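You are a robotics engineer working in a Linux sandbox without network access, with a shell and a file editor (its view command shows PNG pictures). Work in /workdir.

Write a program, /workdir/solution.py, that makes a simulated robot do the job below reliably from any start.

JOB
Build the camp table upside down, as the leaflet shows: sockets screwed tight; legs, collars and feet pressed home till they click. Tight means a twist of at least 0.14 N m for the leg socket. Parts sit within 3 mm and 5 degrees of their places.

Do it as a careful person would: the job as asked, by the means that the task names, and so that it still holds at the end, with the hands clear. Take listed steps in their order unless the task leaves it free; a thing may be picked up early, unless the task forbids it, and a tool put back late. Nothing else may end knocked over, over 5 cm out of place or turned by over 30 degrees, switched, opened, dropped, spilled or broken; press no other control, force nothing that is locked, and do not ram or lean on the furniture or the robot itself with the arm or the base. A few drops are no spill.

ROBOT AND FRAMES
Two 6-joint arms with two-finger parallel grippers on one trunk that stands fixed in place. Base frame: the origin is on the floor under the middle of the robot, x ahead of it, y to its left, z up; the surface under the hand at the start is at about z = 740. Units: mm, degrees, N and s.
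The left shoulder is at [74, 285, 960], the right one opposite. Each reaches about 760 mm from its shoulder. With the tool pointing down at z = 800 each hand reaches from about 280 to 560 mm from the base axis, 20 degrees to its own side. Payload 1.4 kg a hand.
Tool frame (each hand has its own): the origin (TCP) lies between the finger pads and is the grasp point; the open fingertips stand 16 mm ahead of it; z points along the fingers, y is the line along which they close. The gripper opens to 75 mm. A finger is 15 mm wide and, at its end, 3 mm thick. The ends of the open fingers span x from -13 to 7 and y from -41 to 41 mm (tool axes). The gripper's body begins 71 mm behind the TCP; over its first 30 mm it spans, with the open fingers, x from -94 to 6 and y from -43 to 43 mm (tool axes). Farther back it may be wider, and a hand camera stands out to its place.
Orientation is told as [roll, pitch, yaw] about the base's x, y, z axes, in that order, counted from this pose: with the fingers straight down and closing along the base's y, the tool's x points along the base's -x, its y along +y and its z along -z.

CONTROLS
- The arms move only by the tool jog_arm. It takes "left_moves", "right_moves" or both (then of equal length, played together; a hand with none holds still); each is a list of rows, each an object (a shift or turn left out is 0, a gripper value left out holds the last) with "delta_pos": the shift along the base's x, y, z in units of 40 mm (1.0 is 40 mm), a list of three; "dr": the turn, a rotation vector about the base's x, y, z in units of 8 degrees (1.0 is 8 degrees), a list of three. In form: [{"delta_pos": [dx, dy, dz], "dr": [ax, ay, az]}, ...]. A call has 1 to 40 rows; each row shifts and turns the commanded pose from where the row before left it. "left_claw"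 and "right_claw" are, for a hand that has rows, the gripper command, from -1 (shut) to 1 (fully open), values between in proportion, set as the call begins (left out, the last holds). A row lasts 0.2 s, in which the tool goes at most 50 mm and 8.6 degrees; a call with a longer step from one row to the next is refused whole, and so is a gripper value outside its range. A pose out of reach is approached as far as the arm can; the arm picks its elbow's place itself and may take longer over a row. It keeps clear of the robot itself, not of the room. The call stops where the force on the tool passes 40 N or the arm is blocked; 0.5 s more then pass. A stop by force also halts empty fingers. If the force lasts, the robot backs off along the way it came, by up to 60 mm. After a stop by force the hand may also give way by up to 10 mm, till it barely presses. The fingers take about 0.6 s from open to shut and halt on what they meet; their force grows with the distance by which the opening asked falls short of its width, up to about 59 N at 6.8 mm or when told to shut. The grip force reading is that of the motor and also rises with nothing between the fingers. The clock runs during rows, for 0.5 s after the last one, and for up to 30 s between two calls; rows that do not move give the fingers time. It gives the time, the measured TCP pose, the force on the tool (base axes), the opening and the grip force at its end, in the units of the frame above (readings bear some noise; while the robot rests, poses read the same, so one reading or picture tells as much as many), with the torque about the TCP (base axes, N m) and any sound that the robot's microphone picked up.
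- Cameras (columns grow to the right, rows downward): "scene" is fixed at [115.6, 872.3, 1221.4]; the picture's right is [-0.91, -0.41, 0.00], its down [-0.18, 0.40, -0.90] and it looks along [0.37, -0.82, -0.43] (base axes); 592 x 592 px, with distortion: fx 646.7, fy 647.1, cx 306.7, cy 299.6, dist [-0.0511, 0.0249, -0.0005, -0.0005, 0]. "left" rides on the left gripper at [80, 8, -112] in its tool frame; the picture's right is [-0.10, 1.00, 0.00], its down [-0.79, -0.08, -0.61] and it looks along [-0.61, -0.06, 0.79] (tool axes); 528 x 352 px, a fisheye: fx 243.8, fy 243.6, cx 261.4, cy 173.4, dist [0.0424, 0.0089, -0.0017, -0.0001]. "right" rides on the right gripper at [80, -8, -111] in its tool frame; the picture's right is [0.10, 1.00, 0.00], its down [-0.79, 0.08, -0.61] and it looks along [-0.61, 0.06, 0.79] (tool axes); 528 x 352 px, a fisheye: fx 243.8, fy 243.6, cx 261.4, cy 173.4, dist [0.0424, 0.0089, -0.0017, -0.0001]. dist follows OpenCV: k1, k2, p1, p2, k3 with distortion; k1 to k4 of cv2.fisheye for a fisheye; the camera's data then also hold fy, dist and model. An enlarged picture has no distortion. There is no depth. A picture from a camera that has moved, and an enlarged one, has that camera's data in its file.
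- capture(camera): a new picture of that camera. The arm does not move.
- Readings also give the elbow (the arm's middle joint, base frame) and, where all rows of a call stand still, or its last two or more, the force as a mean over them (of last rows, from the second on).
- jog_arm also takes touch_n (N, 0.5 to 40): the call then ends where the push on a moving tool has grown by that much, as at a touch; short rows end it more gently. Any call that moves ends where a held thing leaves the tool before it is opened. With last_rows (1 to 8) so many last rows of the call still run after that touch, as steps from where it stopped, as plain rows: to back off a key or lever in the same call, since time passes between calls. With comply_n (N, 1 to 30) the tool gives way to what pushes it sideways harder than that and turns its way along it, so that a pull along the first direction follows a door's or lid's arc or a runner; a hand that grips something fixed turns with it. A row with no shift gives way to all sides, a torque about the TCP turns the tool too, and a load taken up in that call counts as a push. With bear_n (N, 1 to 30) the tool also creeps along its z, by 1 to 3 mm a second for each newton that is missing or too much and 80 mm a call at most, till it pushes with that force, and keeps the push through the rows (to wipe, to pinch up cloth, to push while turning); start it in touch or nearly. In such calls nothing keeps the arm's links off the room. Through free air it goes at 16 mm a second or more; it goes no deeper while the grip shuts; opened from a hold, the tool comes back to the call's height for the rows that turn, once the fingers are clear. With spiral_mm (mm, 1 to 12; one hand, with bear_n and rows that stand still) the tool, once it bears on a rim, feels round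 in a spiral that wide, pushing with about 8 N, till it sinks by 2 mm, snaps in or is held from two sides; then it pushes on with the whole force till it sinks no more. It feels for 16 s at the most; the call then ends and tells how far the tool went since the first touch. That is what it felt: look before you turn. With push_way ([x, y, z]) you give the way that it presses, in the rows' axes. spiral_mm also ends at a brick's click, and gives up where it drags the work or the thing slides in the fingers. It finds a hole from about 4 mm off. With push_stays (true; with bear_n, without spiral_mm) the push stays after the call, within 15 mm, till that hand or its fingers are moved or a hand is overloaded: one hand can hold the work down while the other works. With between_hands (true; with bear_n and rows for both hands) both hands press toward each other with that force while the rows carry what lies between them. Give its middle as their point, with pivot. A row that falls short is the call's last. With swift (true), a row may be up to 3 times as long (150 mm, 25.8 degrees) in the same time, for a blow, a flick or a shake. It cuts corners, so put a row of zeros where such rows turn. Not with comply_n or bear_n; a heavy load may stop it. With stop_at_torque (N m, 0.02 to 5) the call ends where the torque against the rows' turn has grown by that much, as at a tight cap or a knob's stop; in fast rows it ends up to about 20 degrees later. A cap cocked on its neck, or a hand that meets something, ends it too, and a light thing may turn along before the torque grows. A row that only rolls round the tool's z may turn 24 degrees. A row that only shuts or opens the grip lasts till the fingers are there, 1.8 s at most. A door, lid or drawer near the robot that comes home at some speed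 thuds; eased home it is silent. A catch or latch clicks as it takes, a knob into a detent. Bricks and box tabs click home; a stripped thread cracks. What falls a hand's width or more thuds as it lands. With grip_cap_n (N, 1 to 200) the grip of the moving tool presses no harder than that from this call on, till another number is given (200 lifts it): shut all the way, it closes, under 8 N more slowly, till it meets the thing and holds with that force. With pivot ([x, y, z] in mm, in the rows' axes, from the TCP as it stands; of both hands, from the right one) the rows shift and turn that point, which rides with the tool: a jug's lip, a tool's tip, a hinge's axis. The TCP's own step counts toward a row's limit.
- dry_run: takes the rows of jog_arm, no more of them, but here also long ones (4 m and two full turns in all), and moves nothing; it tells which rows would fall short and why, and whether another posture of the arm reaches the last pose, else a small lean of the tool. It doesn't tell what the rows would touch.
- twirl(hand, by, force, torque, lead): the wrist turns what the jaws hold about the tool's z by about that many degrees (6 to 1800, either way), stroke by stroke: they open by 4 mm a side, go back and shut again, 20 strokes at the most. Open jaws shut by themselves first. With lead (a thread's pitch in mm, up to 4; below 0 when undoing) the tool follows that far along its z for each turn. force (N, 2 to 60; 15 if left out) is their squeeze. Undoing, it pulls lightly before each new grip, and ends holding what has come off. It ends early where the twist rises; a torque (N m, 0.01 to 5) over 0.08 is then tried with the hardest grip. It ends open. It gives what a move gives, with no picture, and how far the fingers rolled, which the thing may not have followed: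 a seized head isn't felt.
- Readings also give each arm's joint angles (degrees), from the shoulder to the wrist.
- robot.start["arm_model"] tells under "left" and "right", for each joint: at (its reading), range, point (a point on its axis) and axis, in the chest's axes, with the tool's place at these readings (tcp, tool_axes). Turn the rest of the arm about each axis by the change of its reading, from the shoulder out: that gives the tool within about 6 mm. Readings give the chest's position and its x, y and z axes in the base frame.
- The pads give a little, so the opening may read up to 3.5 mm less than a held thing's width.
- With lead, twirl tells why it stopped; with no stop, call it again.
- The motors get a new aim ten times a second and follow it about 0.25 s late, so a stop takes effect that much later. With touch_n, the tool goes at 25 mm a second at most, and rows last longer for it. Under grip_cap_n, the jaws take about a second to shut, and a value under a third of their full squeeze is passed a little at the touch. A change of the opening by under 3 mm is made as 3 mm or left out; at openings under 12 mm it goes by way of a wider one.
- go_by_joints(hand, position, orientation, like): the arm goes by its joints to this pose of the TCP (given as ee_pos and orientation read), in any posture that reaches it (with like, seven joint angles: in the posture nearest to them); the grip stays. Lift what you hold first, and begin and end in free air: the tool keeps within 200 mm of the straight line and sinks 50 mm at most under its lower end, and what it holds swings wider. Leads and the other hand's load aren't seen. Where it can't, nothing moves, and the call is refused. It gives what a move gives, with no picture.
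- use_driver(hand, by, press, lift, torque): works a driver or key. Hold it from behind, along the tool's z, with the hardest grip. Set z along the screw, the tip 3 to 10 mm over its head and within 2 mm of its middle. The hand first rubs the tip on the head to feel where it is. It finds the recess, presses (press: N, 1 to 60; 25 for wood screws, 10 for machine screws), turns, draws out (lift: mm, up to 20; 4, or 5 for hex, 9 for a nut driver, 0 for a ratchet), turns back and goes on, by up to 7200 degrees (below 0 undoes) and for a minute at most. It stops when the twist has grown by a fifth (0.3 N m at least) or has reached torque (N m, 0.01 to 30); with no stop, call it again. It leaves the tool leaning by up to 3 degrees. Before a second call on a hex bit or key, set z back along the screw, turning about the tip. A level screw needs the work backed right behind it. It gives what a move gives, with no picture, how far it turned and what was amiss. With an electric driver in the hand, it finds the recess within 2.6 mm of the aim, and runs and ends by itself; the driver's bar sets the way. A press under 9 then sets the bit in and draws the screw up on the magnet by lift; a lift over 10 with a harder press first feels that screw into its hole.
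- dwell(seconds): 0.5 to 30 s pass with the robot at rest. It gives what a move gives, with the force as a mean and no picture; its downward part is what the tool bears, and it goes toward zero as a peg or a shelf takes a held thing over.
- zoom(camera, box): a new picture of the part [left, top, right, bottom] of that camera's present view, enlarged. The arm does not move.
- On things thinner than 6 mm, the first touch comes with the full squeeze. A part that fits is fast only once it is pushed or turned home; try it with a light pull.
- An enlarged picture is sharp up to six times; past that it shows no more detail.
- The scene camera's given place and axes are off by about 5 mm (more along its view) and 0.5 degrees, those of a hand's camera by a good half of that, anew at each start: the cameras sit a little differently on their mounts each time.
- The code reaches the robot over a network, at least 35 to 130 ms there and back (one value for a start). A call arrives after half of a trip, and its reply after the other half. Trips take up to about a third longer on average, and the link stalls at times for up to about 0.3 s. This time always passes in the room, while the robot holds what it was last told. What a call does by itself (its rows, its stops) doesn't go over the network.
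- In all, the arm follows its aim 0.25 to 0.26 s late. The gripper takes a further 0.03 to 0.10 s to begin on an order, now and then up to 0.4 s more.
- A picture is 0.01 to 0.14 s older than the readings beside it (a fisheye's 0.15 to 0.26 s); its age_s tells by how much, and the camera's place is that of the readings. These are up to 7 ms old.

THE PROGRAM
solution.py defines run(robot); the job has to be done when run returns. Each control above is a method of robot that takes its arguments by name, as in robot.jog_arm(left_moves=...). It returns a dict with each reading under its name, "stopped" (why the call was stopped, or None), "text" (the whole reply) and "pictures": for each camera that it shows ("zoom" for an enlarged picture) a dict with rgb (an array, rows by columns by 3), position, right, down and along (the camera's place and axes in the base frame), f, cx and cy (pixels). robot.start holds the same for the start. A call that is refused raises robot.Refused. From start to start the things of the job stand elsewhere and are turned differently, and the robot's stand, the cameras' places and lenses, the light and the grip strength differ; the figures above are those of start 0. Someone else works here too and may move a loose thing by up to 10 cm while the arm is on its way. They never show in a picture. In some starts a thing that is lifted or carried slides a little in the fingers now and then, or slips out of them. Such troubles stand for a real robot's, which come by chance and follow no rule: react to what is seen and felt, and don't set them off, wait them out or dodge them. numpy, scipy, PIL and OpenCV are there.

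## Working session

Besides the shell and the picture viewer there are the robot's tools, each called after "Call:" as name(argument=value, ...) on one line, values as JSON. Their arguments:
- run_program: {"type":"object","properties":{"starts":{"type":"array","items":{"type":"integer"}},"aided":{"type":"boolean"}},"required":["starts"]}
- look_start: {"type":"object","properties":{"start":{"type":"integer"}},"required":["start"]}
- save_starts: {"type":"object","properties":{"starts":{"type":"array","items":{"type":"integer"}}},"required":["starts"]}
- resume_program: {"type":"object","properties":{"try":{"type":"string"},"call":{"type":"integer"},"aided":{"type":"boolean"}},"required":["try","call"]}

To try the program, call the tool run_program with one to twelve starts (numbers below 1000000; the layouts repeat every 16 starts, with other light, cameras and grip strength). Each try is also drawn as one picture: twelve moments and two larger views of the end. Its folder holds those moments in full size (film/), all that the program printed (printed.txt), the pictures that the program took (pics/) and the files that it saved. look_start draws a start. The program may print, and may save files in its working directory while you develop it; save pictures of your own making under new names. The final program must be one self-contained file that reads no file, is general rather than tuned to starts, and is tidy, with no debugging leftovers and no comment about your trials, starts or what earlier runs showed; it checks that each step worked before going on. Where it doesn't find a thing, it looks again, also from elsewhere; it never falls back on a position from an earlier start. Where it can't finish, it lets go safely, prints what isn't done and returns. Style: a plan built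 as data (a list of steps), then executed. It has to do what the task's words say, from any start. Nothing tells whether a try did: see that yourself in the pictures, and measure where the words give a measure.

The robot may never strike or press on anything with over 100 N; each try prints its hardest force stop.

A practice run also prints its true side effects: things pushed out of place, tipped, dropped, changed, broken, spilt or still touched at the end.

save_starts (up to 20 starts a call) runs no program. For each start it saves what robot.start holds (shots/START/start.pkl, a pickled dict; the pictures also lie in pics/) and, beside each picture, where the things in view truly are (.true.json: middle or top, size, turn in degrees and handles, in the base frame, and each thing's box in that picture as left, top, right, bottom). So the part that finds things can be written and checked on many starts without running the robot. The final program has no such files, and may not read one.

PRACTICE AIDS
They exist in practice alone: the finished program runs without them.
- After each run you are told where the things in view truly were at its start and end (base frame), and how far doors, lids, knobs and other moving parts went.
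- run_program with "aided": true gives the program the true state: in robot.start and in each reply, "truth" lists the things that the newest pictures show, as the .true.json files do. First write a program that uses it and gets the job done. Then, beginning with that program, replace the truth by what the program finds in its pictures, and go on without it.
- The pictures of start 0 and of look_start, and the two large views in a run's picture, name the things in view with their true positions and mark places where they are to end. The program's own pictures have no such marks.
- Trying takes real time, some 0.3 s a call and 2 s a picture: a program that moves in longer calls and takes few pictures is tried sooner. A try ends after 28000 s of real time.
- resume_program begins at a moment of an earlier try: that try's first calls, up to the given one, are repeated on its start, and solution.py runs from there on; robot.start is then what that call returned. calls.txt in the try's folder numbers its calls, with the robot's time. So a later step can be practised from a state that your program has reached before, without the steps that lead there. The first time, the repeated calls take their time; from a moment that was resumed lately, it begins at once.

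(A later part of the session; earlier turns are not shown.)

Call:
run_program(starts=[84,92,100,108,85,80,81,82,83,88,91,87])

```text
start 84: the program ran to its end; ended at 2464 s after 1519 calls; force stops 0; side effects: none; picture: runs/033_start84/film.png
truly, at the start (base frame, mm): long brace middle [535.0, 485.0, 763.0], turned 0.0 degrees; short brace middle [535.0, 369.0, 763.0], turned 0.0 degrees; long brace middle [535.0, 427.0, 763.0], turned 0.0 degrees; short brace middle [535.0, 311.0, 763.0], turned 0.0 degrees; leg socket middle [354.0, -143.0, 754.0], turned -86.0 degrees; table leg middle [650.0, -112.0, 831.0], turned -90.0 degrees; lock collar middle [468.0, -89.0, 757.0], turned -134.0 degrees; rubber foot middle [565.0, -112.0, 762.0], turned -90.0 degrees; leg socket middle [491.0, -355.0, 754.0], turned 163.0 degrees; table leg middle [650.0, -169.0, 831.0], turned -90.0 degrees; lock collar middle [539.0, -190.0, 757.0], turned -96.0 degrees; rubber foot middle [419.0, -293.0, 762.0], turned -172.0 degrees; leg socket middle [696.0, -374.0, 754.0], turned -107.0 degrees; table leg middle [650.0, -226.0, 831.0], turned -90.0 degrees; lock collar middle [526.0, -228.0, 757.0], turned 9.0 degrees; rubber foot middle [565.0, -226.0, 762.0], turned -90.0 degrees
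truly, at the end (base frame, mm): long brace middle [403.0, 110.0, 865.0], turned -98.0 degrees; short brace middle [504.0, 227.0, 875.0], turned -8.0 degrees; long brace middle [571.0, 87.0, 865.0], turned -98.0 degrees; short brace middle [469.0, -31.0, 875.0], turned -8.0 degrees; leg socket middle [588.0, 216.0, 777.0], turned -123.0 degrees; table leg middle [588.0, 216.0, 855.0], turned -67.0 degrees; lock collar middle [419.0, 238.0, 887.0], turned -169.0 degrees; rubber foot middle [588.0, 216.0, 931.0], turned -99.0 degrees; leg socket middle [553.0, -42.0, 777.0], turned -180.0 degrees; table leg middle [419.0, 238.0, 855.0], turned -49.0 degrees; lock collar middle [588.0, 216.0, 887.0], turned -77.0 degrees; rubber foot middle [419.0, 238.0, 931.0], turned -131.0 degrees; leg socket middle [385.0, -20.0, 777.0], turned 97.0 degrees; table leg middle [385.0, -20.0, 855.0], turned -62.0 degrees; lock collar middle [553.0, -42.0, 887.0], turned 30.0 degrees; rubber foot middle [553.0, -42.0, 931.0], turned -71.0 degrees

start 92: the program ran to its end; ended at 2173 s after 1307 calls; force stops 0; side effects: none; picture: runs/033_start92/film.png
truly, at the start (base frame, mm): long brace middle [535.0, 335.0, 763.0], turned 0.0 degrees; short brace middle [535.0, 219.0, 763.0], turned 0.0 degrees; long brace middle [535.0, 277.0, 763.0], turned 0.0 degrees; short brace middle [535.0, 161.0, 763.0], turned 0.0 degrees; leg socket middle [721.0, -338.0, 754.0], turned 21.0 degrees; table leg middle [650.0, -262.0, 831.0], turned -90.0 degrees; lock collar middle [476.0, -241.0, 757.0], turned 168.0 degrees; rubber foot middle [564.0, -250.0, 762.0], turned 127.0 degrees; leg socket middle [585.0, -493.0, 754.0], turned -167.0 degrees; table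 leg middle [650.0, -319.0, 831.0], turned -90.0 degrees; lock collar middle [390.0, -202.0, 757.0], turned -46.0 degrees; rubber foot middle [359.0, -105.0, 751.0], turned -65.0 degrees; leg socket middle [513.0, -325.0, 765.0], turned -158.0 degrees; table leg middle [650.0, -376.0, 831.0], turned -90.0 degrees; lock collar middle [521.0, -371.0, 757.0], turned 156.0 degrees; rubber foot middle [565.0, -376.0, 762.0], turned -90.0 degrees
truly, at the end (base frame, mm): long brace middle [428.0, -40.0, 865.0], turned -102.0 degrees; short brace middle [539.0, 69.0, 875.0], turned -12.0 degrees; long brace middle [594.0, -77.0, 865.0], turned -102.0 degrees; short brace middle [483.0, -186.0, 875.0], turned -12.0 degrees; leg socket middle [456.0, 87.0, 777.0], turned 3.0 degrees; table leg middle [456.0, 87.0, 855.0], turned -62.0 degrees; lock collar middle [614.0, -26.0, 763.0], turned 175.0 degrees; rubber foot middle [564.0, -250.0, 762.0], turned 127.0 degrees; leg socket middle [567.0, -204.0, 777.0], turned -122.0 degrees; table leg middle [622.0, 50.0, 855.0], turned -62.0 degrees; lock collar middle [622.0, 50.0, 887.0], turned -71.0 degrees; rubber foot middle [359.0, -105.0, 751.0], turned -65.0 degrees; leg socket middle [622.0, 50.0, 777.0], turned -103.0 degrees; table leg middle [567.0, -204.0, 855.0], turned -75.0 degrees; lock collar middle [567.0, -204.0, 887.0], turned 173.0 degrees; rubber foot middle [500.0, -308.0, 762.0], turned -80.0 degrees

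start 100: the program ran to its end; ended at 2322 s after 1461 calls; force stops 0; side effects: none; picture: runs/033_start100/film.png
truly, at the start (base frame, mm): long brace middle [535.0, 485.0, 763.0], turned 0.0 degrees; short brace middle [535.0, 369.0, 763.0], turned 0.0 degrees; long brace middle [535.0, 427.0, 763.0], turned 0.0 degrees; short brace middle [535.0, 311.0, 763.0], turned 0.0 degrees; leg socket middle [354.0, -143.0, 754.0], turned -86.0 degrees; table leg middle [650.0, -112.0, 831.0], turned -90.0 degrees; lock collar middle [468.0, -89.0, 757.0], turned -134.0 degrees; rubber foot middle [565.0, -112.0, 762.0], turned -90.0 degrees; leg socket middle [491.0, -355.0, 754.0], turned 163.0 degrees; table leg middle [650.0, -169.0, 831.0], turned -90.0 degrees; lock collar middle [539.0, -190.0, 757.0], turned -96.0 degrees; rubber foot middle [419.0, -293.0, 762.0], turned -172.0 degrees; leg socket middle [696.0, -374.0, 754.0], turned -107.0 degrees; table leg middle [650.0, -226.0, 831.0], turned -90.0 degrees; lock collar middle [526.0, -228.0, 757.0], turned 9.0 degrees; rubber foot middle [565.0, -226.0, 762.0], turned -90.0 degrees
truly, at the end (base frame, mm): long brace middle [404.0, 126.0, 865.0], turned -98.0 degrees; short brace middle [505.0, 244.0, 875.0], turned -8.0 degrees; long brace middle [571.0, 103.0, 865.0], turned -98.0 degrees; short brace middle [469.0, -15.0, 875.0], turned -8.0 degrees; leg socket middle [589.0, 232.0, 777.0], turned -124.0 degrees; table leg middle [589.0, 232.0, 855.0], turned -36.0 degrees; lock collar middle [421.0, 255.0, 887.0], turned -169.0 degrees; rubber foot middle [589.0, 232.0, 931.0], turned -80.0 degrees; leg socket middle [554.0, -26.0, 777.0], turned 180.0 degrees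; table leg middle [421.0, 255.0, 855.0], turned -49.0 degrees; lock collar middle [589.0, 232.0, 887.0], turned -77.0 degrees; rubber foot middle [421.0, 255.0, 931.0], turned -153.0 degrees; leg socket middle [386.0, -3.0, 777.0], turned 98.0 degrees; table leg middle [554.0, -26.0, 855.0], turned -77.0 degrees; lock collar middle [554.0, -26.0, 887.0], turned 32.0 degrees; rubber foot middle [554.0, -26.0, 931.0], turned -72.0 degrees

start 108: the program ran to its end; ended at 2311 s after 1373 calls; force stops 0; side effects: none; picture: runs/033_start108/film.png
truly, at the start (base frame, mm): long brace middle [535.0, 335.0, 763.0], turned 0.0 degrees; short brace middle [535.0, 219.0, 763.0], turned 0.0 degrees; long brace middle [535.0, 277.0, 763.0], turned 0.0 degrees; short brace middle [535.0, 161.0, 763.0], turned 0.0 degrees; leg socket middle [721.0, -338.0, 754.0], turned 21.0 degrees; table leg middle [650.0, -262.0, 831.0], turned -90.0 degrees; lock collar middle [476.0, -241.0, 757.0], turned 168.0 degrees; rubber foot middle [564.0, -250.0, 762.0], turned 127.0 degrees; leg socket middle [585.0, -493.0, 754.0], turned -167.0 degrees; table leg middle [650.0, -319.0, 831.0], turned -90.0 degrees; lock collar middle [390.0, -202.0, 757.0], turned -46.0 degrees; rubber foot middle [359.0, -105.0, 751.0], turned -65.0 degrees; leg socket middle [513.0, -325.0, 765.0], turned -158.0 degrees; table leg middle [650.0, -376.0, 831.0], turned -90.0 degrees; lock collar middle [521.0, -371.0, 757.0], turned 156.0 degrees; rubber foot middle [565.0, -376.0, 762.0], turned -90.0 degrees
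truly, at the end (base frame, mm): long brace middle [414.0, -42.0, 865.0], turned -97.0 degrees; short brace middle [515.0, 77.0, 875.0], turned -7.0 degrees; long brace middle [582.0, -64.0, 865.0], turned -97.0 degrees; short brace middle [481.0, -182.0, 875.0], turned -8.0 degrees; leg socket middle [431.0, 87.0, 777.0], turned 120.0 degrees; table leg middle [565.0, -193.0, 855.0], turned -77.0 degrees; lock collar middle [599.0, 65.0, 887.0], turned 157.0 degrees; rubber foot middle [565.0, -193.0, 931.0], turned 81.0 degrees; leg socket middle [565.0, -193.0, 777.0], turned -123.0 degrees; table leg middle [397.0, -171.0, 855.0], turned -76.0 degrees; lock collar middle [431.0, 87.0, 887.0], turned -69.0 degrees; rubber foot middle [599.0, 65.0, 931.0], turned -74.0 degrees; leg socket middle [599.0, 65.0, 777.0], turned -112.0 degrees; table leg middle [599.0, 65.0, 855.0], turned -48.0 degrees; lock collar middle [565.0, -193.0, 887.0], turned 176.0 degrees; rubber foot middle [431.0, 87.0, 931.0], turned -34.0 degrees

start 85: the program ran to its end; ended at 2452 s after 1457 calls; force stops 0; side effects: none; picture: runs/033_start85/film.png
truly, at the start (base frame, mm): long brace middle [435.0, 585.0, 763.0], turned 0.0 degrees; short brace middle [435.0, 469.0, 763.0], turned 0.0 degrees; long brace middle [435.0, 527.0, 763.0], turned 0.0 degrees; short brace middle [435.0, 411.0, 763.0], turned 0.0 degrees; leg socket middle [282.0, 217.0, 765.0], turned 103.0 degrees; table leg middle [550.0, -12.0, 831.0], turned -90.0 degrees; lock collar middle [390.0, -12.0, 757.0], turned -90.0 degrees; rubber foot middle [484.0, -15.0, 762.0], turned 33.0 degrees; leg socket middle [476.0, -275.0, 754.0], turned -92.0 degrees; table leg middle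 [550.0, -69.0, 831.0], turned -90.0 degrees; lock collar middle [290.0, 145.0, 757.0], turned -35.0 degrees; rubber foot middle [381.0, -206.0, 762.0], turned -41.0 degrees; leg socket middle [631.0, -115.0, 754.0], turned 8.0 degrees; table leg middle [550.0, -126.0, 831.0], turned -90.0 degrees; lock collar middle [513.0, -123.0, 757.0], turned 151.0 degrees; rubber foot middle [411.0, -141.0, 762.0], turned 29.0 degrees
truly, at the end (base frame, mm): long brace middle [346.0, 236.0, 865.0], turned 76.0 degrees; short brace middle [460.0, 342.0, 875.0], turned -14.0 degrees; long brace middle [511.0, 196.0, 865.0], turned -104.0 degrees; short brace middle [397.0, 90.0, 875.0], turned -14.0 degrees; leg socket middle [543.0, 321.0, 777.0], turned -64.0 degrees; table leg middle [543.0, 321.0, 855.0], turned -54.0 degrees; lock collar middle [543.0, 321.0, 887.0], turned -46.0 degrees; rubber foot middle [543.0, 321.0, 931.0], turned 68.0 degrees; leg socket middle [314.0, 111.0, 777.0], turned -100.0 degrees; table leg middle [479.0, 69.0, 855.0], turned -116.0 degrees; lock collar middle [314.0, 111.0, 887.0], turned -69.0 degrees; rubber foot middle [314.0, 111.0, 931.0], turned -20.0 degrees; leg socket middle [378.0, 363.0, 777.0], turned 46.0 degrees; table leg middle [314.0, 111.0, 855.0], turned -53.0 degrees; lock collar middle [479.0, 69.0, 887.0], turned 162.0 degrees; rubber foot middle [378.0, 363.0, 931.0], turned 95.0 degrees

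start 80: the program ran to its end; ended at 2129 s after 1339 calls; force stops 0; side effects: none; picture: runs/033_start80/film.png
truly, at the start (base frame, mm): long brace middle [435.0, 435.0, 763.0], turned 0.0 degrees; short brace middle [435.0, 319.0, 763.0], turned 0.0 degrees; long brace middle [435.0, 377.0, 763.0], turned 0.0 degrees; short brace middle [435.0, 261.0, 763.0], turned 0.0 degrees; leg socket middle [369.0, -227.0, 765.0], turned 128.0 degrees; table leg middle [550.0, -162.0, 831.0], turned -90.0 degrees; lock collar middle [374.0, -164.0, 757.0], turned 56.0 degrees; rubber foot middle [465.0, -162.0, 762.0], turned -90.0 degrees; leg socket middle [516.0, -404.0, 754.0], turned 124.0 degrees; table leg middle [550.0, -219.0, 831.0], turned -90.0 degrees; lock collar middle [440.0, -224.0, 757.0], turned 167.0 degrees; rubber foot middle [570.0, -423.0, 751.0], turned -133.0 degrees; leg socket middle [628.0, -298.0, 754.0], turned -20.0 degrees; table leg middle [550.0, -276.0, 831.0], turned -90.0 degrees; lock collar middle [443.0, -318.0, 757.0], turned 43.0 degrees; rubber foot middle [512.0, -288.0, 762.0], turned -141.0 degrees
truly, at the end (base frame, mm): long brace middle [331.0, 83.0, 865.0], turned -102.0 degrees; short brace middle [439.0, 193.0, 875.0], turned -12.0 degrees; long brace middle [497.0, 48.0, 865.0], turned -102.0 degrees; short brace middle [387.0, -61.0, 875.0], turned -12.0 degrees; leg socket middle [523.0, 176.0, 777.0], turned -153.0 degrees; table leg middle [523.0, 176.0, 855.0], turned -30.0 degrees; lock collar middle [523.0, 176.0, 887.0], turned 77.0 degrees; rubber foot middle [523.0, 176.0, 931.0], turned -83.0 degrees; leg socket middle [471.0, -78.0, 777.0], turned 167.0 degrees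; table leg middle [471.0, -78.0, 855.0], turned -72.0 degrees; lock collar middle [471.0, -78.0, 887.0], turned -176.0 degrees; rubber foot middle [471.0, -78.0, 931.0], turned -95.0 degrees; leg socket middle [357.0, 210.0, 777.0], turned 3.0 degrees; table leg middle [305.0, -44.0, 855.0], turned -53.0 degrees; lock collar middle [357.0, 210.0, 887.0], turned 91.0 degrees; rubber foot middle [357.0, 210.0, 931.0], turned -83.0 degrees

start 81: the program ran to its end; ended at 1979 s after 1202 calls; force stops 0; side effects: none; picture: runs/033_start81/film.png
truly, at the start (base frame, mm): long brace middle [435.0, 485.0, 763.0], turned 0.0 degrees; short brace middle [435.0, 369.0, 763.0], turned 0.0 degrees; long brace middle [435.0, 427.0, 763.0], turned 0.0 degrees; short brace middle [435.0, 311.0, 763.0], turned 0.0 degrees; leg socket middle [311.0, -354.0, 754.0], turned 169.0 degrees; table leg middle [550.0, -112.0, 831.0], turned -90.0 degrees; lock collar middle [362.0, -114.0, 757.0], turned -143.0 degrees; rubber foot middle [465.0, -112.0, 762.0], turned -90.0 degrees; leg socket middle [246.0, -258.0, 753.0], turned 123.0 degrees; table leg middle [550.0, -169.0, 831.0], turned -90.0 degrees; lock collar middle [637.0, -226.0, 746.0], turned 177.0 degrees; rubber foot middle [573.0, -367.0, 751.0], turned 14.0 degrees; leg socket middle [451.0, -376.0, 754.0], turned -65.0 degrees; table leg middle [550.0, -226.0, 831.0], turned -90.0 degrees; lock collar middle [390.0, -226.0, 757.0], turned -90.0 degrees; rubber foot middle [445.0, -246.0, 762.0], turned 105.0 degrees
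truly, at the end (base frame, mm): long brace middle [345.0, 127.0, 865.0], turned -107.0 degrees; short brace middle [465.0, 225.0, 875.0], turned -17.0 degrees; long brace middle [507.0, 75.0, 865.0], turned -107.0 degrees; short brace middle [387.0, -23.0, 875.0], turned -17.0 degrees; leg socket middle [306.0, 2.0, 777.0], turned -166.0 degrees; table leg middle [546.0, 199.0, 855.0], turned -77.0 degrees; lock collar middle [546.0, 199.0, 887.0], turned -117.0 degrees; rubber foot middle [546.0, 199.0, 931.0], turned -91.0 degrees; leg socket middle [546.0, 199.0, 777.0], turned -110.0 degrees; table leg middle [468.0, -49.0, 855.0], turned -69.0 degrees; lock collar middle [306.0, 2.0, 887.0], turned -155.0 degrees; rubber foot middle [306.0, 2.0, 931.0], turned 74.0 degrees; leg socket middle [384.0, 250.0, 777.0], turned -96.0 degrees; table leg middle [384.0, 250.0, 855.0], turned -109.0 degrees; lock collar middle [468.0, -49.0, 887.0], turned -75.0 degrees; rubber foot middle [384.0, 250.0, 931.0], turned -160.0 degrees

start 82: the program ran to its end; ended at 2220 s after 1371 calls; force stops 0; side effects: none; picture: runs/033_start82/film.png
truly, at the start (base frame, mm): long brace middle [535.0, 385.0, 763.0], turned 0.0 degrees; short brace middle [535.0, 269.0, 763.0], turned 0.0 degrees; long brace middle [535.0, 327.0, 763.0], turned 0.0 degrees; short brace middle [535.0, 211.0, 763.0], turned 0.0 degrees; leg socket middle [364.0, -110.0, 760.0], turned -161.0 degrees; table leg middle [650.0, -212.0, 831.0], turned -90.0 degrees; lock collar middle [461.0, -212.0, 757.0], turned -91.0 degrees; rubber foot middle [553.0, -193.0, 762.0], turned 21.0 degrees; leg socket middle [390.0, -278.0, 765.0], turned -87.0 degrees; table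 leg middle [650.0, -269.0, 831.0], turned -90.0 degrees; lock collar middle [557.0, -239.0, 757.0], turned 25.0 degrees; rubber foot middle [744.0, -292.0, 751.0], turned 104.0 degrees; leg socket middle [419.0, -440.0, 754.0], turned -66.0 degrees; table leg middle [650.0, -326.0, 831.0], turned -90.0 degrees; lock collar middle [603.0, -373.0, 757.0], turned -164.0 degrees; rubber foot middle [530.0, -316.0, 762.0], turned 169.0 degrees
truly, at the end (base frame, mm): long brace middle [402.0, 2.0, 865.0], turned -100.0 degrees; short brace middle [508.0, 116.0, 875.0], turned -10.0 degrees; long brace middle [571.0, -26.0, 865.0], turned -100.0 degrees; short brace middle [465.0, -140.0, 875.0], turned -10.0 degrees; leg socket middle [592.0, 101.0, 777.0], turned -132.0 degrees; table leg middle [592.0, 101.0, 855.0], turned -50.0 degrees; lock collar middle [548.0, -155.0, 887.0], turned -80.0 degrees; rubber foot middle [548.0, -155.0, 931.0], turned 35.0 degrees; leg socket middle [548.0, -155.0, 777.0], turned -151.0 degrees; table leg middle [548.0, -155.0, 855.0], turned -60.0 degrees; lock collar middle [592.0, 101.0, 887.0], turned 44.0 degrees; rubber foot middle [592.0, 101.0, 931.0], turned 145.0 degrees; leg socket middle [381.0, -126.0, 777.0], turned -104.0 degrees; table leg middle [425.0, 130.0, 855.0], turned -31.0 degrees; lock collar middle [381.0, -126.0, 887.0], turned -125.0 degrees; rubber foot middle [425.0, 130.0, 931.0], turned -135.0 degrees

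start 83: the program ran to its end; ended at 2028 s after 1243 calls; force stops 0; side effects: none; picture: runs/033_start83/film.png
truly, at the start (base frame, mm): long brace middle [485.0, 385.0, 763.0], turned 0.0 degrees; short brace middle [485.0, 269.0, 763.0], turned 0.0 degrees; long brace middle [485.0, 327.0, 763.0], turned 0.0 degrees; short brace middle [485.0, 211.0, 763.0], turned 0.0 degrees; leg socket middle [351.0, -336.0, 765.0], turned -103.0 degrees; table leg middle [600.0, -212.0, 831.0], turned -90.0 degrees; lock collar middle [440.0, -212.0, 757.0], turned -90.0 degrees; rubber foot middle [515.0, -212.0, 762.0], turned -90.0 degrees; leg socket middle [554.0, -454.0, 754.0], turned -88.0 degrees; table leg middle [600.0, -269.0, 831.0], turned -90.0 degrees; lock collar middle [299.0, -128.0, 746.0], turned 40.0 degrees; rubber foot middle [391.0, -387.0, 762.0], turned 21.0 degrees; leg socket middle [299.0, -444.0, 754.0], turned -172.0 degrees; table leg middle [600.0, -326.0, 831.0], turned -90.0 degrees; lock collar middle [440.0, -326.0, 757.0], turned -90.0 degrees; rubber foot middle [543.0, -338.0, 762.0], turned -97.0 degrees
truly, at the end (base frame, mm): long brace middle [397.0, 31.0, 865.0], turned -105.0 degrees; short brace middle [512.0, 135.0, 875.0], turned -15.0 degrees; long brace middle [561.0, -13.0, 865.0], turned -105.0 degrees; short brace middle [445.0, -116.0, 875.0], turned -15.0 degrees; leg socket middle [527.0, -139.0, 777.0], turned -155.0 degrees; table leg middle [595.0, 112.0, 855.0], turned -123.0 degrees; lock collar middle [595.0, 112.0, 887.0], turned -85.0 degrees; rubber foot middle [431.0, 157.0, 931.0], turned -23.0 degrees; leg socket middle [431.0, 157.0, 777.0], turned 29.0 degrees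; table leg middle [527.0, -139.0, 855.0], turned -76.0 degrees; lock collar middle [431.0, 157.0, 887.0], turned 79.0 degrees; rubber foot middle [595.0, 112.0, 931.0], turned 26.0 degrees; leg socket middle [363.0, -94.0, 777.0], turned -125.0 degrees; table leg middle [431.0, 157.0, 855.0], turned -26.0 degrees; lock collar middle [527.0, -139.0, 887.0], turned -74.0 degrees; rubber foot middle [527.0, -139.0, 931.0], turned -82.0 degrees

start 88: the program ran to its end; ended at 2225 s after 1374 calls; force stops 0; side effects: none; picture: runs/033_start88/film.png
truly, at the start (base frame, mm): long brace middle [485.0, 435.0, 763.0], turned 0.0 degrees; short brace middle [485.0, 319.0, 763.0], turned 0.0 degrees; long brace middle [485.0, 377.0, 763.0], turned 0.0 degrees; short brace middle [485.0, 261.0, 763.0], turned 0.0 degrees; leg socket middle [286.0, -136.0, 753.0], turned -149.0 degrees; table leg middle [600.0, -162.0, 831.0], turned -90.0 degrees; lock collar middle [449.0, -148.0, 757.0], turned 145.0 degrees; rubber foot middle [515.0, -162.0, 762.0], turned -90.0 degrees; leg socket middle [394.0, -226.0, 765.0], turned -158.0 degrees; table leg middle [600.0, -219.0, 831.0], turned -90.0 degrees; lock collar middle [450.0, -392.0, 746.0], turned 10.0 degrees; rubber foot middle [661.0, -243.0, 751.0], turned -117.0 degrees; leg socket middle [512.0, -427.0, 754.0], turned -163.0 degrees; table leg middle [600.0, -276.0, 831.0], turned -90.0 degrees; lock collar middle [508.0, -294.0, 757.0], turned 55.0 degrees; rubber foot middle [552.0, -276.0, 762.0], turned 32.0 degrees
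truly, at the end (base frame, mm): long brace middle [340.0, 79.0, 865.0], turned -101.0 degrees; short brace middle [449.0, 191.0, 875.0], turned -11.0 degrees; long brace middle [507.0, 47.0, 865.0], turned -101.0 degrees; short brace middle [398.0, -64.0, 875.0], turned -11.0 degrees; leg socket middle [482.0, -81.0, 777.0], turned -110.0 degrees; table leg middle [532.0, 174.0, 855.0], turned 9.0 degrees; lock collar middle [482.0, -81.0, 887.0], turned 154.0 degrees; rubber foot middle [532.0, 174.0, 931.0], turned -69.0 degrees; leg socket middle [315.0, -48.0, 777.0], turned -84.0 degrees; table leg middle [482.0, -81.0, 855.0], turned -72.0 degrees; lock collar middle [315.0, -48.0, 887.0], turned 90.0 degrees; rubber foot middle [482.0, -81.0, 931.0], turned -101.0 degrees; leg socket middle [365.0, 207.0, 777.0], turned 180.0 degrees; table leg middle [365.0, 207.0, 855.0], turned -21.0 degrees; lock collar middle [532.0, 174.0, 887.0], turned 132.0 degrees; rubber foot middle [365.0, 207.0, 931.0], turned 101.0 degrees

start 91: the program ran to its end; ended at 2185 s after 1284 calls; force stops 0; side effects: none; picture: runs/033_start91/film.png
truly, at the start (base frame, mm): long brace middle [435.0, 385.0, 763.0], turned 0.0 degrees; short brace middle [435.0, 269.0, 763.0], turned 0.0 degrees; long brace middle [435.0, 327.0, 763.0], turned 0.0 degrees; short brace middle [435.0, 211.0, 763.0], turned 0.0 degrees; leg socket middle [237.0, -100.0, 760.0], turned 167.0 degrees; table leg middle [550.0, -212.0, 831.0], turned -90.0 degrees; lock collar middle [371.0, -220.0, 757.0], turned -92.0 degrees; rubber foot middle [481.0, -204.0, 762.0], turned -90.0 degrees; leg socket middle [615.0, -301.0, 754.0], turned -50.0 degrees; table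 leg middle [550.0, -269.0, 831.0], turned -90.0 degrees; lock collar middle [588.0, -489.0, 746.0], turned 20.0 degrees; rubber foot middle [608.0, -398.0, 751.0], turned -3.0 degrees; leg socket middle [298.0, -294.0, 765.0], turned -44.0 degrees; table leg middle [550.0, -326.0, 831.0], turned -90.0 degrees; lock collar middle [390.0, -326.0, 757.0], turned -90.0 degrees; rubber foot middle [465.0, -326.0, 762.0], turned -90.0 degrees
truly, at the end (base frame, mm): long brace middle [353.0, 30.0, 865.0], turned 70.0 degrees; short brace middle [478.0, 123.0, 875.0], turned -20.0 degrees; long brace middle [513.0, -28.0, 865.0], turned 70.0 degrees; short brace middle [389.0, -121.0, 875.0], turned -20.0 degrees; leg socket middle [557.0, 94.0, 777.0], turned -151.0 degrees; table leg middle [557.0, 94.0, 855.0], turned 30.0 degrees; lock collar middle [557.0, 94.0, 887.0], turned -41.0 degrees; rubber foot middle [557.0, 94.0, 931.0], turned -97.0 degrees; leg socket middle [398.0, 152.0, 777.0], turned 173.0 degrees; table leg middle [309.0, -92.0, 855.0], turned -56.0 degrees; lock collar middle [309.0, -92.0, 887.0], turned 81.0 degrees; rubber foot middle [309.0, -92.0, 931.0], turned 50.0 degrees; leg socket middle [309.0, -92.0, 777.0], turned 94.0 degrees; table leg middle [469.0, -150.0, 855.0], turned -75.0 degrees; lock collar middle [469.0, -150.0, 887.0], turned -71.0 degrees; rubber foot middle [469.0, -150.0, 931.0], turned -71.0 degrees

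start 87: the program ran to its end; ended at 2099 s after 1289 calls; force stops 0; side effects: none; picture: runs/033_start87/film.png
truly, at the start (base frame, mm): long brace middle [535.0, 335.0, 763.0], turned 0.0 degrees; short brace middle [535.0, 219.0, 763.0], turned 0.0 degrees; long brace middle [535.0, 277.0, 763.0], turned 0.0 degrees; short brace middle [535.0, 161.0, 763.0], turned 0.0 degrees; leg socket middle [565.0, -507.0, 754.0], turned 122.0 degrees; table leg middle [650.0, -262.0, 831.0], turned -90.0 degrees; lock collar middle [492.0, -247.0, 757.0], turned 143.0 degrees; rubber foot middle [542.0, -251.0, 762.0], turned -130.0 degrees; leg socket middle [341.0, -123.0, 760.0], turned -165.0 degrees; table leg middle [650.0, -319.0, 831.0], turned -90.0 degrees; lock collar middle [378.0, -238.0, 757.0], turned -111.0 degrees; rubber foot middle [617.0, -314.0, 762.0], turned 3.0 degrees; leg socket middle [356.0, -310.0, 754.0], turned 74.0 degrees; table leg middle [650.0, -376.0, 831.0], turned -90.0 degrees; lock collar middle [486.0, -398.0, 757.0], turned -3.0 degrees; rubber foot middle [565.0, -376.0, 762.0], turned -90.0 degrees
truly, at the end (base frame, mm): long brace middle [405.0, -49.0, 865.0], turned -99.0 degrees; short brace middle [511.0, 65.0, 875.0], turned -9.0 degrees; long brace middle [574.0, -77.0, 865.0], turned -99.0 degrees; short brace middle [468.0, -191.0, 875.0], turned -9.0 degrees; leg socket middle [427.0, 79.0, 777.0], turned 130.0 degrees; table leg middle [594.0, 52.0, 855.0], turned -59.0 degrees; lock collar middle [594.0, 52.0, 887.0], turned 175.0 degrees; rubber foot middle [594.0, 52.0, 931.0], turned -139.0 degrees; leg socket middle [594.0, 52.0, 777.0], turned -138.0 degrees; table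 leg middle [552.0, -205.0, 855.0], turned -79.0 degrees; lock collar middle [552.0, -205.0, 887.0], turned -136.0 degrees; rubber foot middle [552.0, -205.0, 931.0], turned 25.0 degrees; leg socket middle [385.0, -177.0, 777.0], turned -165.0 degrees; table leg middle [427.0, 79.0, 855.0], turned -69.0 degrees; lock collar middle [427.0, 79.0, 887.0], turned 71.0 degrees; rubber foot middle [427.0, 79.0, 931.0], turned -36.0 degrees
```

```bash
cd /workdir && grep -E "FAILED|CRASH|CAPPED|END|Not done|built" runs/033_start*/out.txt | cut -c1-190
```

```text
runs/033_start100/out.txt:The table is built.
runs/033_start100/out.txt:[1461 2322] END pics 330 cpu 308
runs/033_start108/out.txt:The table is built.
runs/033_start108/out.txt:[1373 2311] END pics 332 cpu 327
runs/033_start80/out.txt:[1213 1937] FAILED _perform2 foot/0 the foot didn't go on
runs/033_start80/out.txt:The table is built.
runs/033_start80/out.txt:[1339 2129] END pics 307 cpu 279
runs/033_start81/out.txt:The table is built.
runs/033_start81/out.txt:[1202 1979] END pics 283 cpu 260
runs/033_start82/out.txt:[1158 1892] FAILED _perform2 foot/1 a foot isn't where it should be
runs/033_start82/out.txt:The table is built.
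runs/033_start82/out.txt:[1371 2220] END pics 312 cpu 288
runs/033_start83/out.txt:[1085 1804] FAILED _perform2 foot/1 a foot isn't where it should be
runs/033_start83/out.txt:The table is built.
runs/033_start83/out.txt:[1243 2028] END pics 294 cpu 281
runs/033_start84/out.txt:[790 1415] FAILED _perform2 leg/1 the leg didn't click
runs/033_start84/out.txt:[1455 2367] FAILED _perform2 foot/3 the foot didn't click
runs/033_start84/out.txt:The table is built.
runs/033_start84/out.txt:[1519 2464] END pics 338 cpu 321
runs/033_start85/out.txt:[454 810]     FAILED park right something is in the right hand's way
runs/033_start85/out.txt:[1209 2083] FAILED _perform2 collar/2 a collar isn't where it should be
runs/033_start85/out.txt:[1320 2254] FAILED _perform2 foot/0 a pose is out of the left arm's reach
runs/033_start85/out.txt:The table is built.
runs/033_start85/out.txt:[1457 2452] END pics 357 cpu 361
runs/033_start87/out.txt:[65 103]   FAILED g [<collar board None>] a collar isn't where it should be
runs/033_start87/out.txt:[851 1475] FAILED _perform2 long brace/2 the long brace is stuck on the legs
runs/033_start87/out.txt:[863 1497] FAILED _perform2 long brace/2 a pose is out of the right arm's reach
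runs/033_start87/out.txt:The table is built.
runs/033_start87/out.txt:[1289 2098] END pics 303 cpu 255
runs/033_start88/out.txt:[98 161] FAILED _perform2 socket/1 the left arm was stopped: stopped in row 4 (left hand): the held thing left the tool; the commanded pose is now the measured one
runs/033_start88/out.txt:[109 174]   FAILED g left a socket isn't where it should be
runs/033_start88/out.txt:[1247 2036] FAILED _perform2 foot/0 the foot didn't go on
runs/033_start88/out.txt:The table is built.
runs/033_start88/out.txt:[1374 2225] END pics 313 cpu 264
runs/033_start91/out.txt:The table is built.
runs/033_start91/out.txt:[1284 2185] END pics 299 cpu 392
runs/033_start92/out.txt:[69 113]   FAILED g [<collar right None> <collar board None>] the collar can't be put there as it is held
runs/033_start92/out.txt:[71 116]     FAILED g right the collar can't be put there as it is held
runs/033_start92/out.txt:[73 118]     FAILED g right the collar can't be put there as it is held
runs/033_start92/out.txt:[75 121]     FAILED g right the collar can't be put there as it is held
runs/033_start92/out.txt:[77 123]     FAILED g right the collar can't be put there as it is held
runs/033_start92/out.txt:[92 144]   FAILED g [<collar right None> <collar board None>] a collar isn't where it should be
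runs/033_start92/out.txt:[1292 2135] FAILED _perform2 collar/2 no collar can be reached
runs/033_start92/out.txt:[1296 2150] FAILED _perform2 collar/2 no collar can be reached
runs/033_start92/out.txt:[1300 2158] FAILED _perform2 collar/2 no collar can be reached
runs/033_start92/out.txt:[1304 2164] FAILED _perform2 collar/2 no collar can be reached
runs/033_start92/out.txt:Not done: collar at corner 2, foot at corner 1, foot at corner 0, foot at corner 3, foot at corner 2.
runs/033_start92/out.txt:[1307 2173] END pics 331 cpu 354
```

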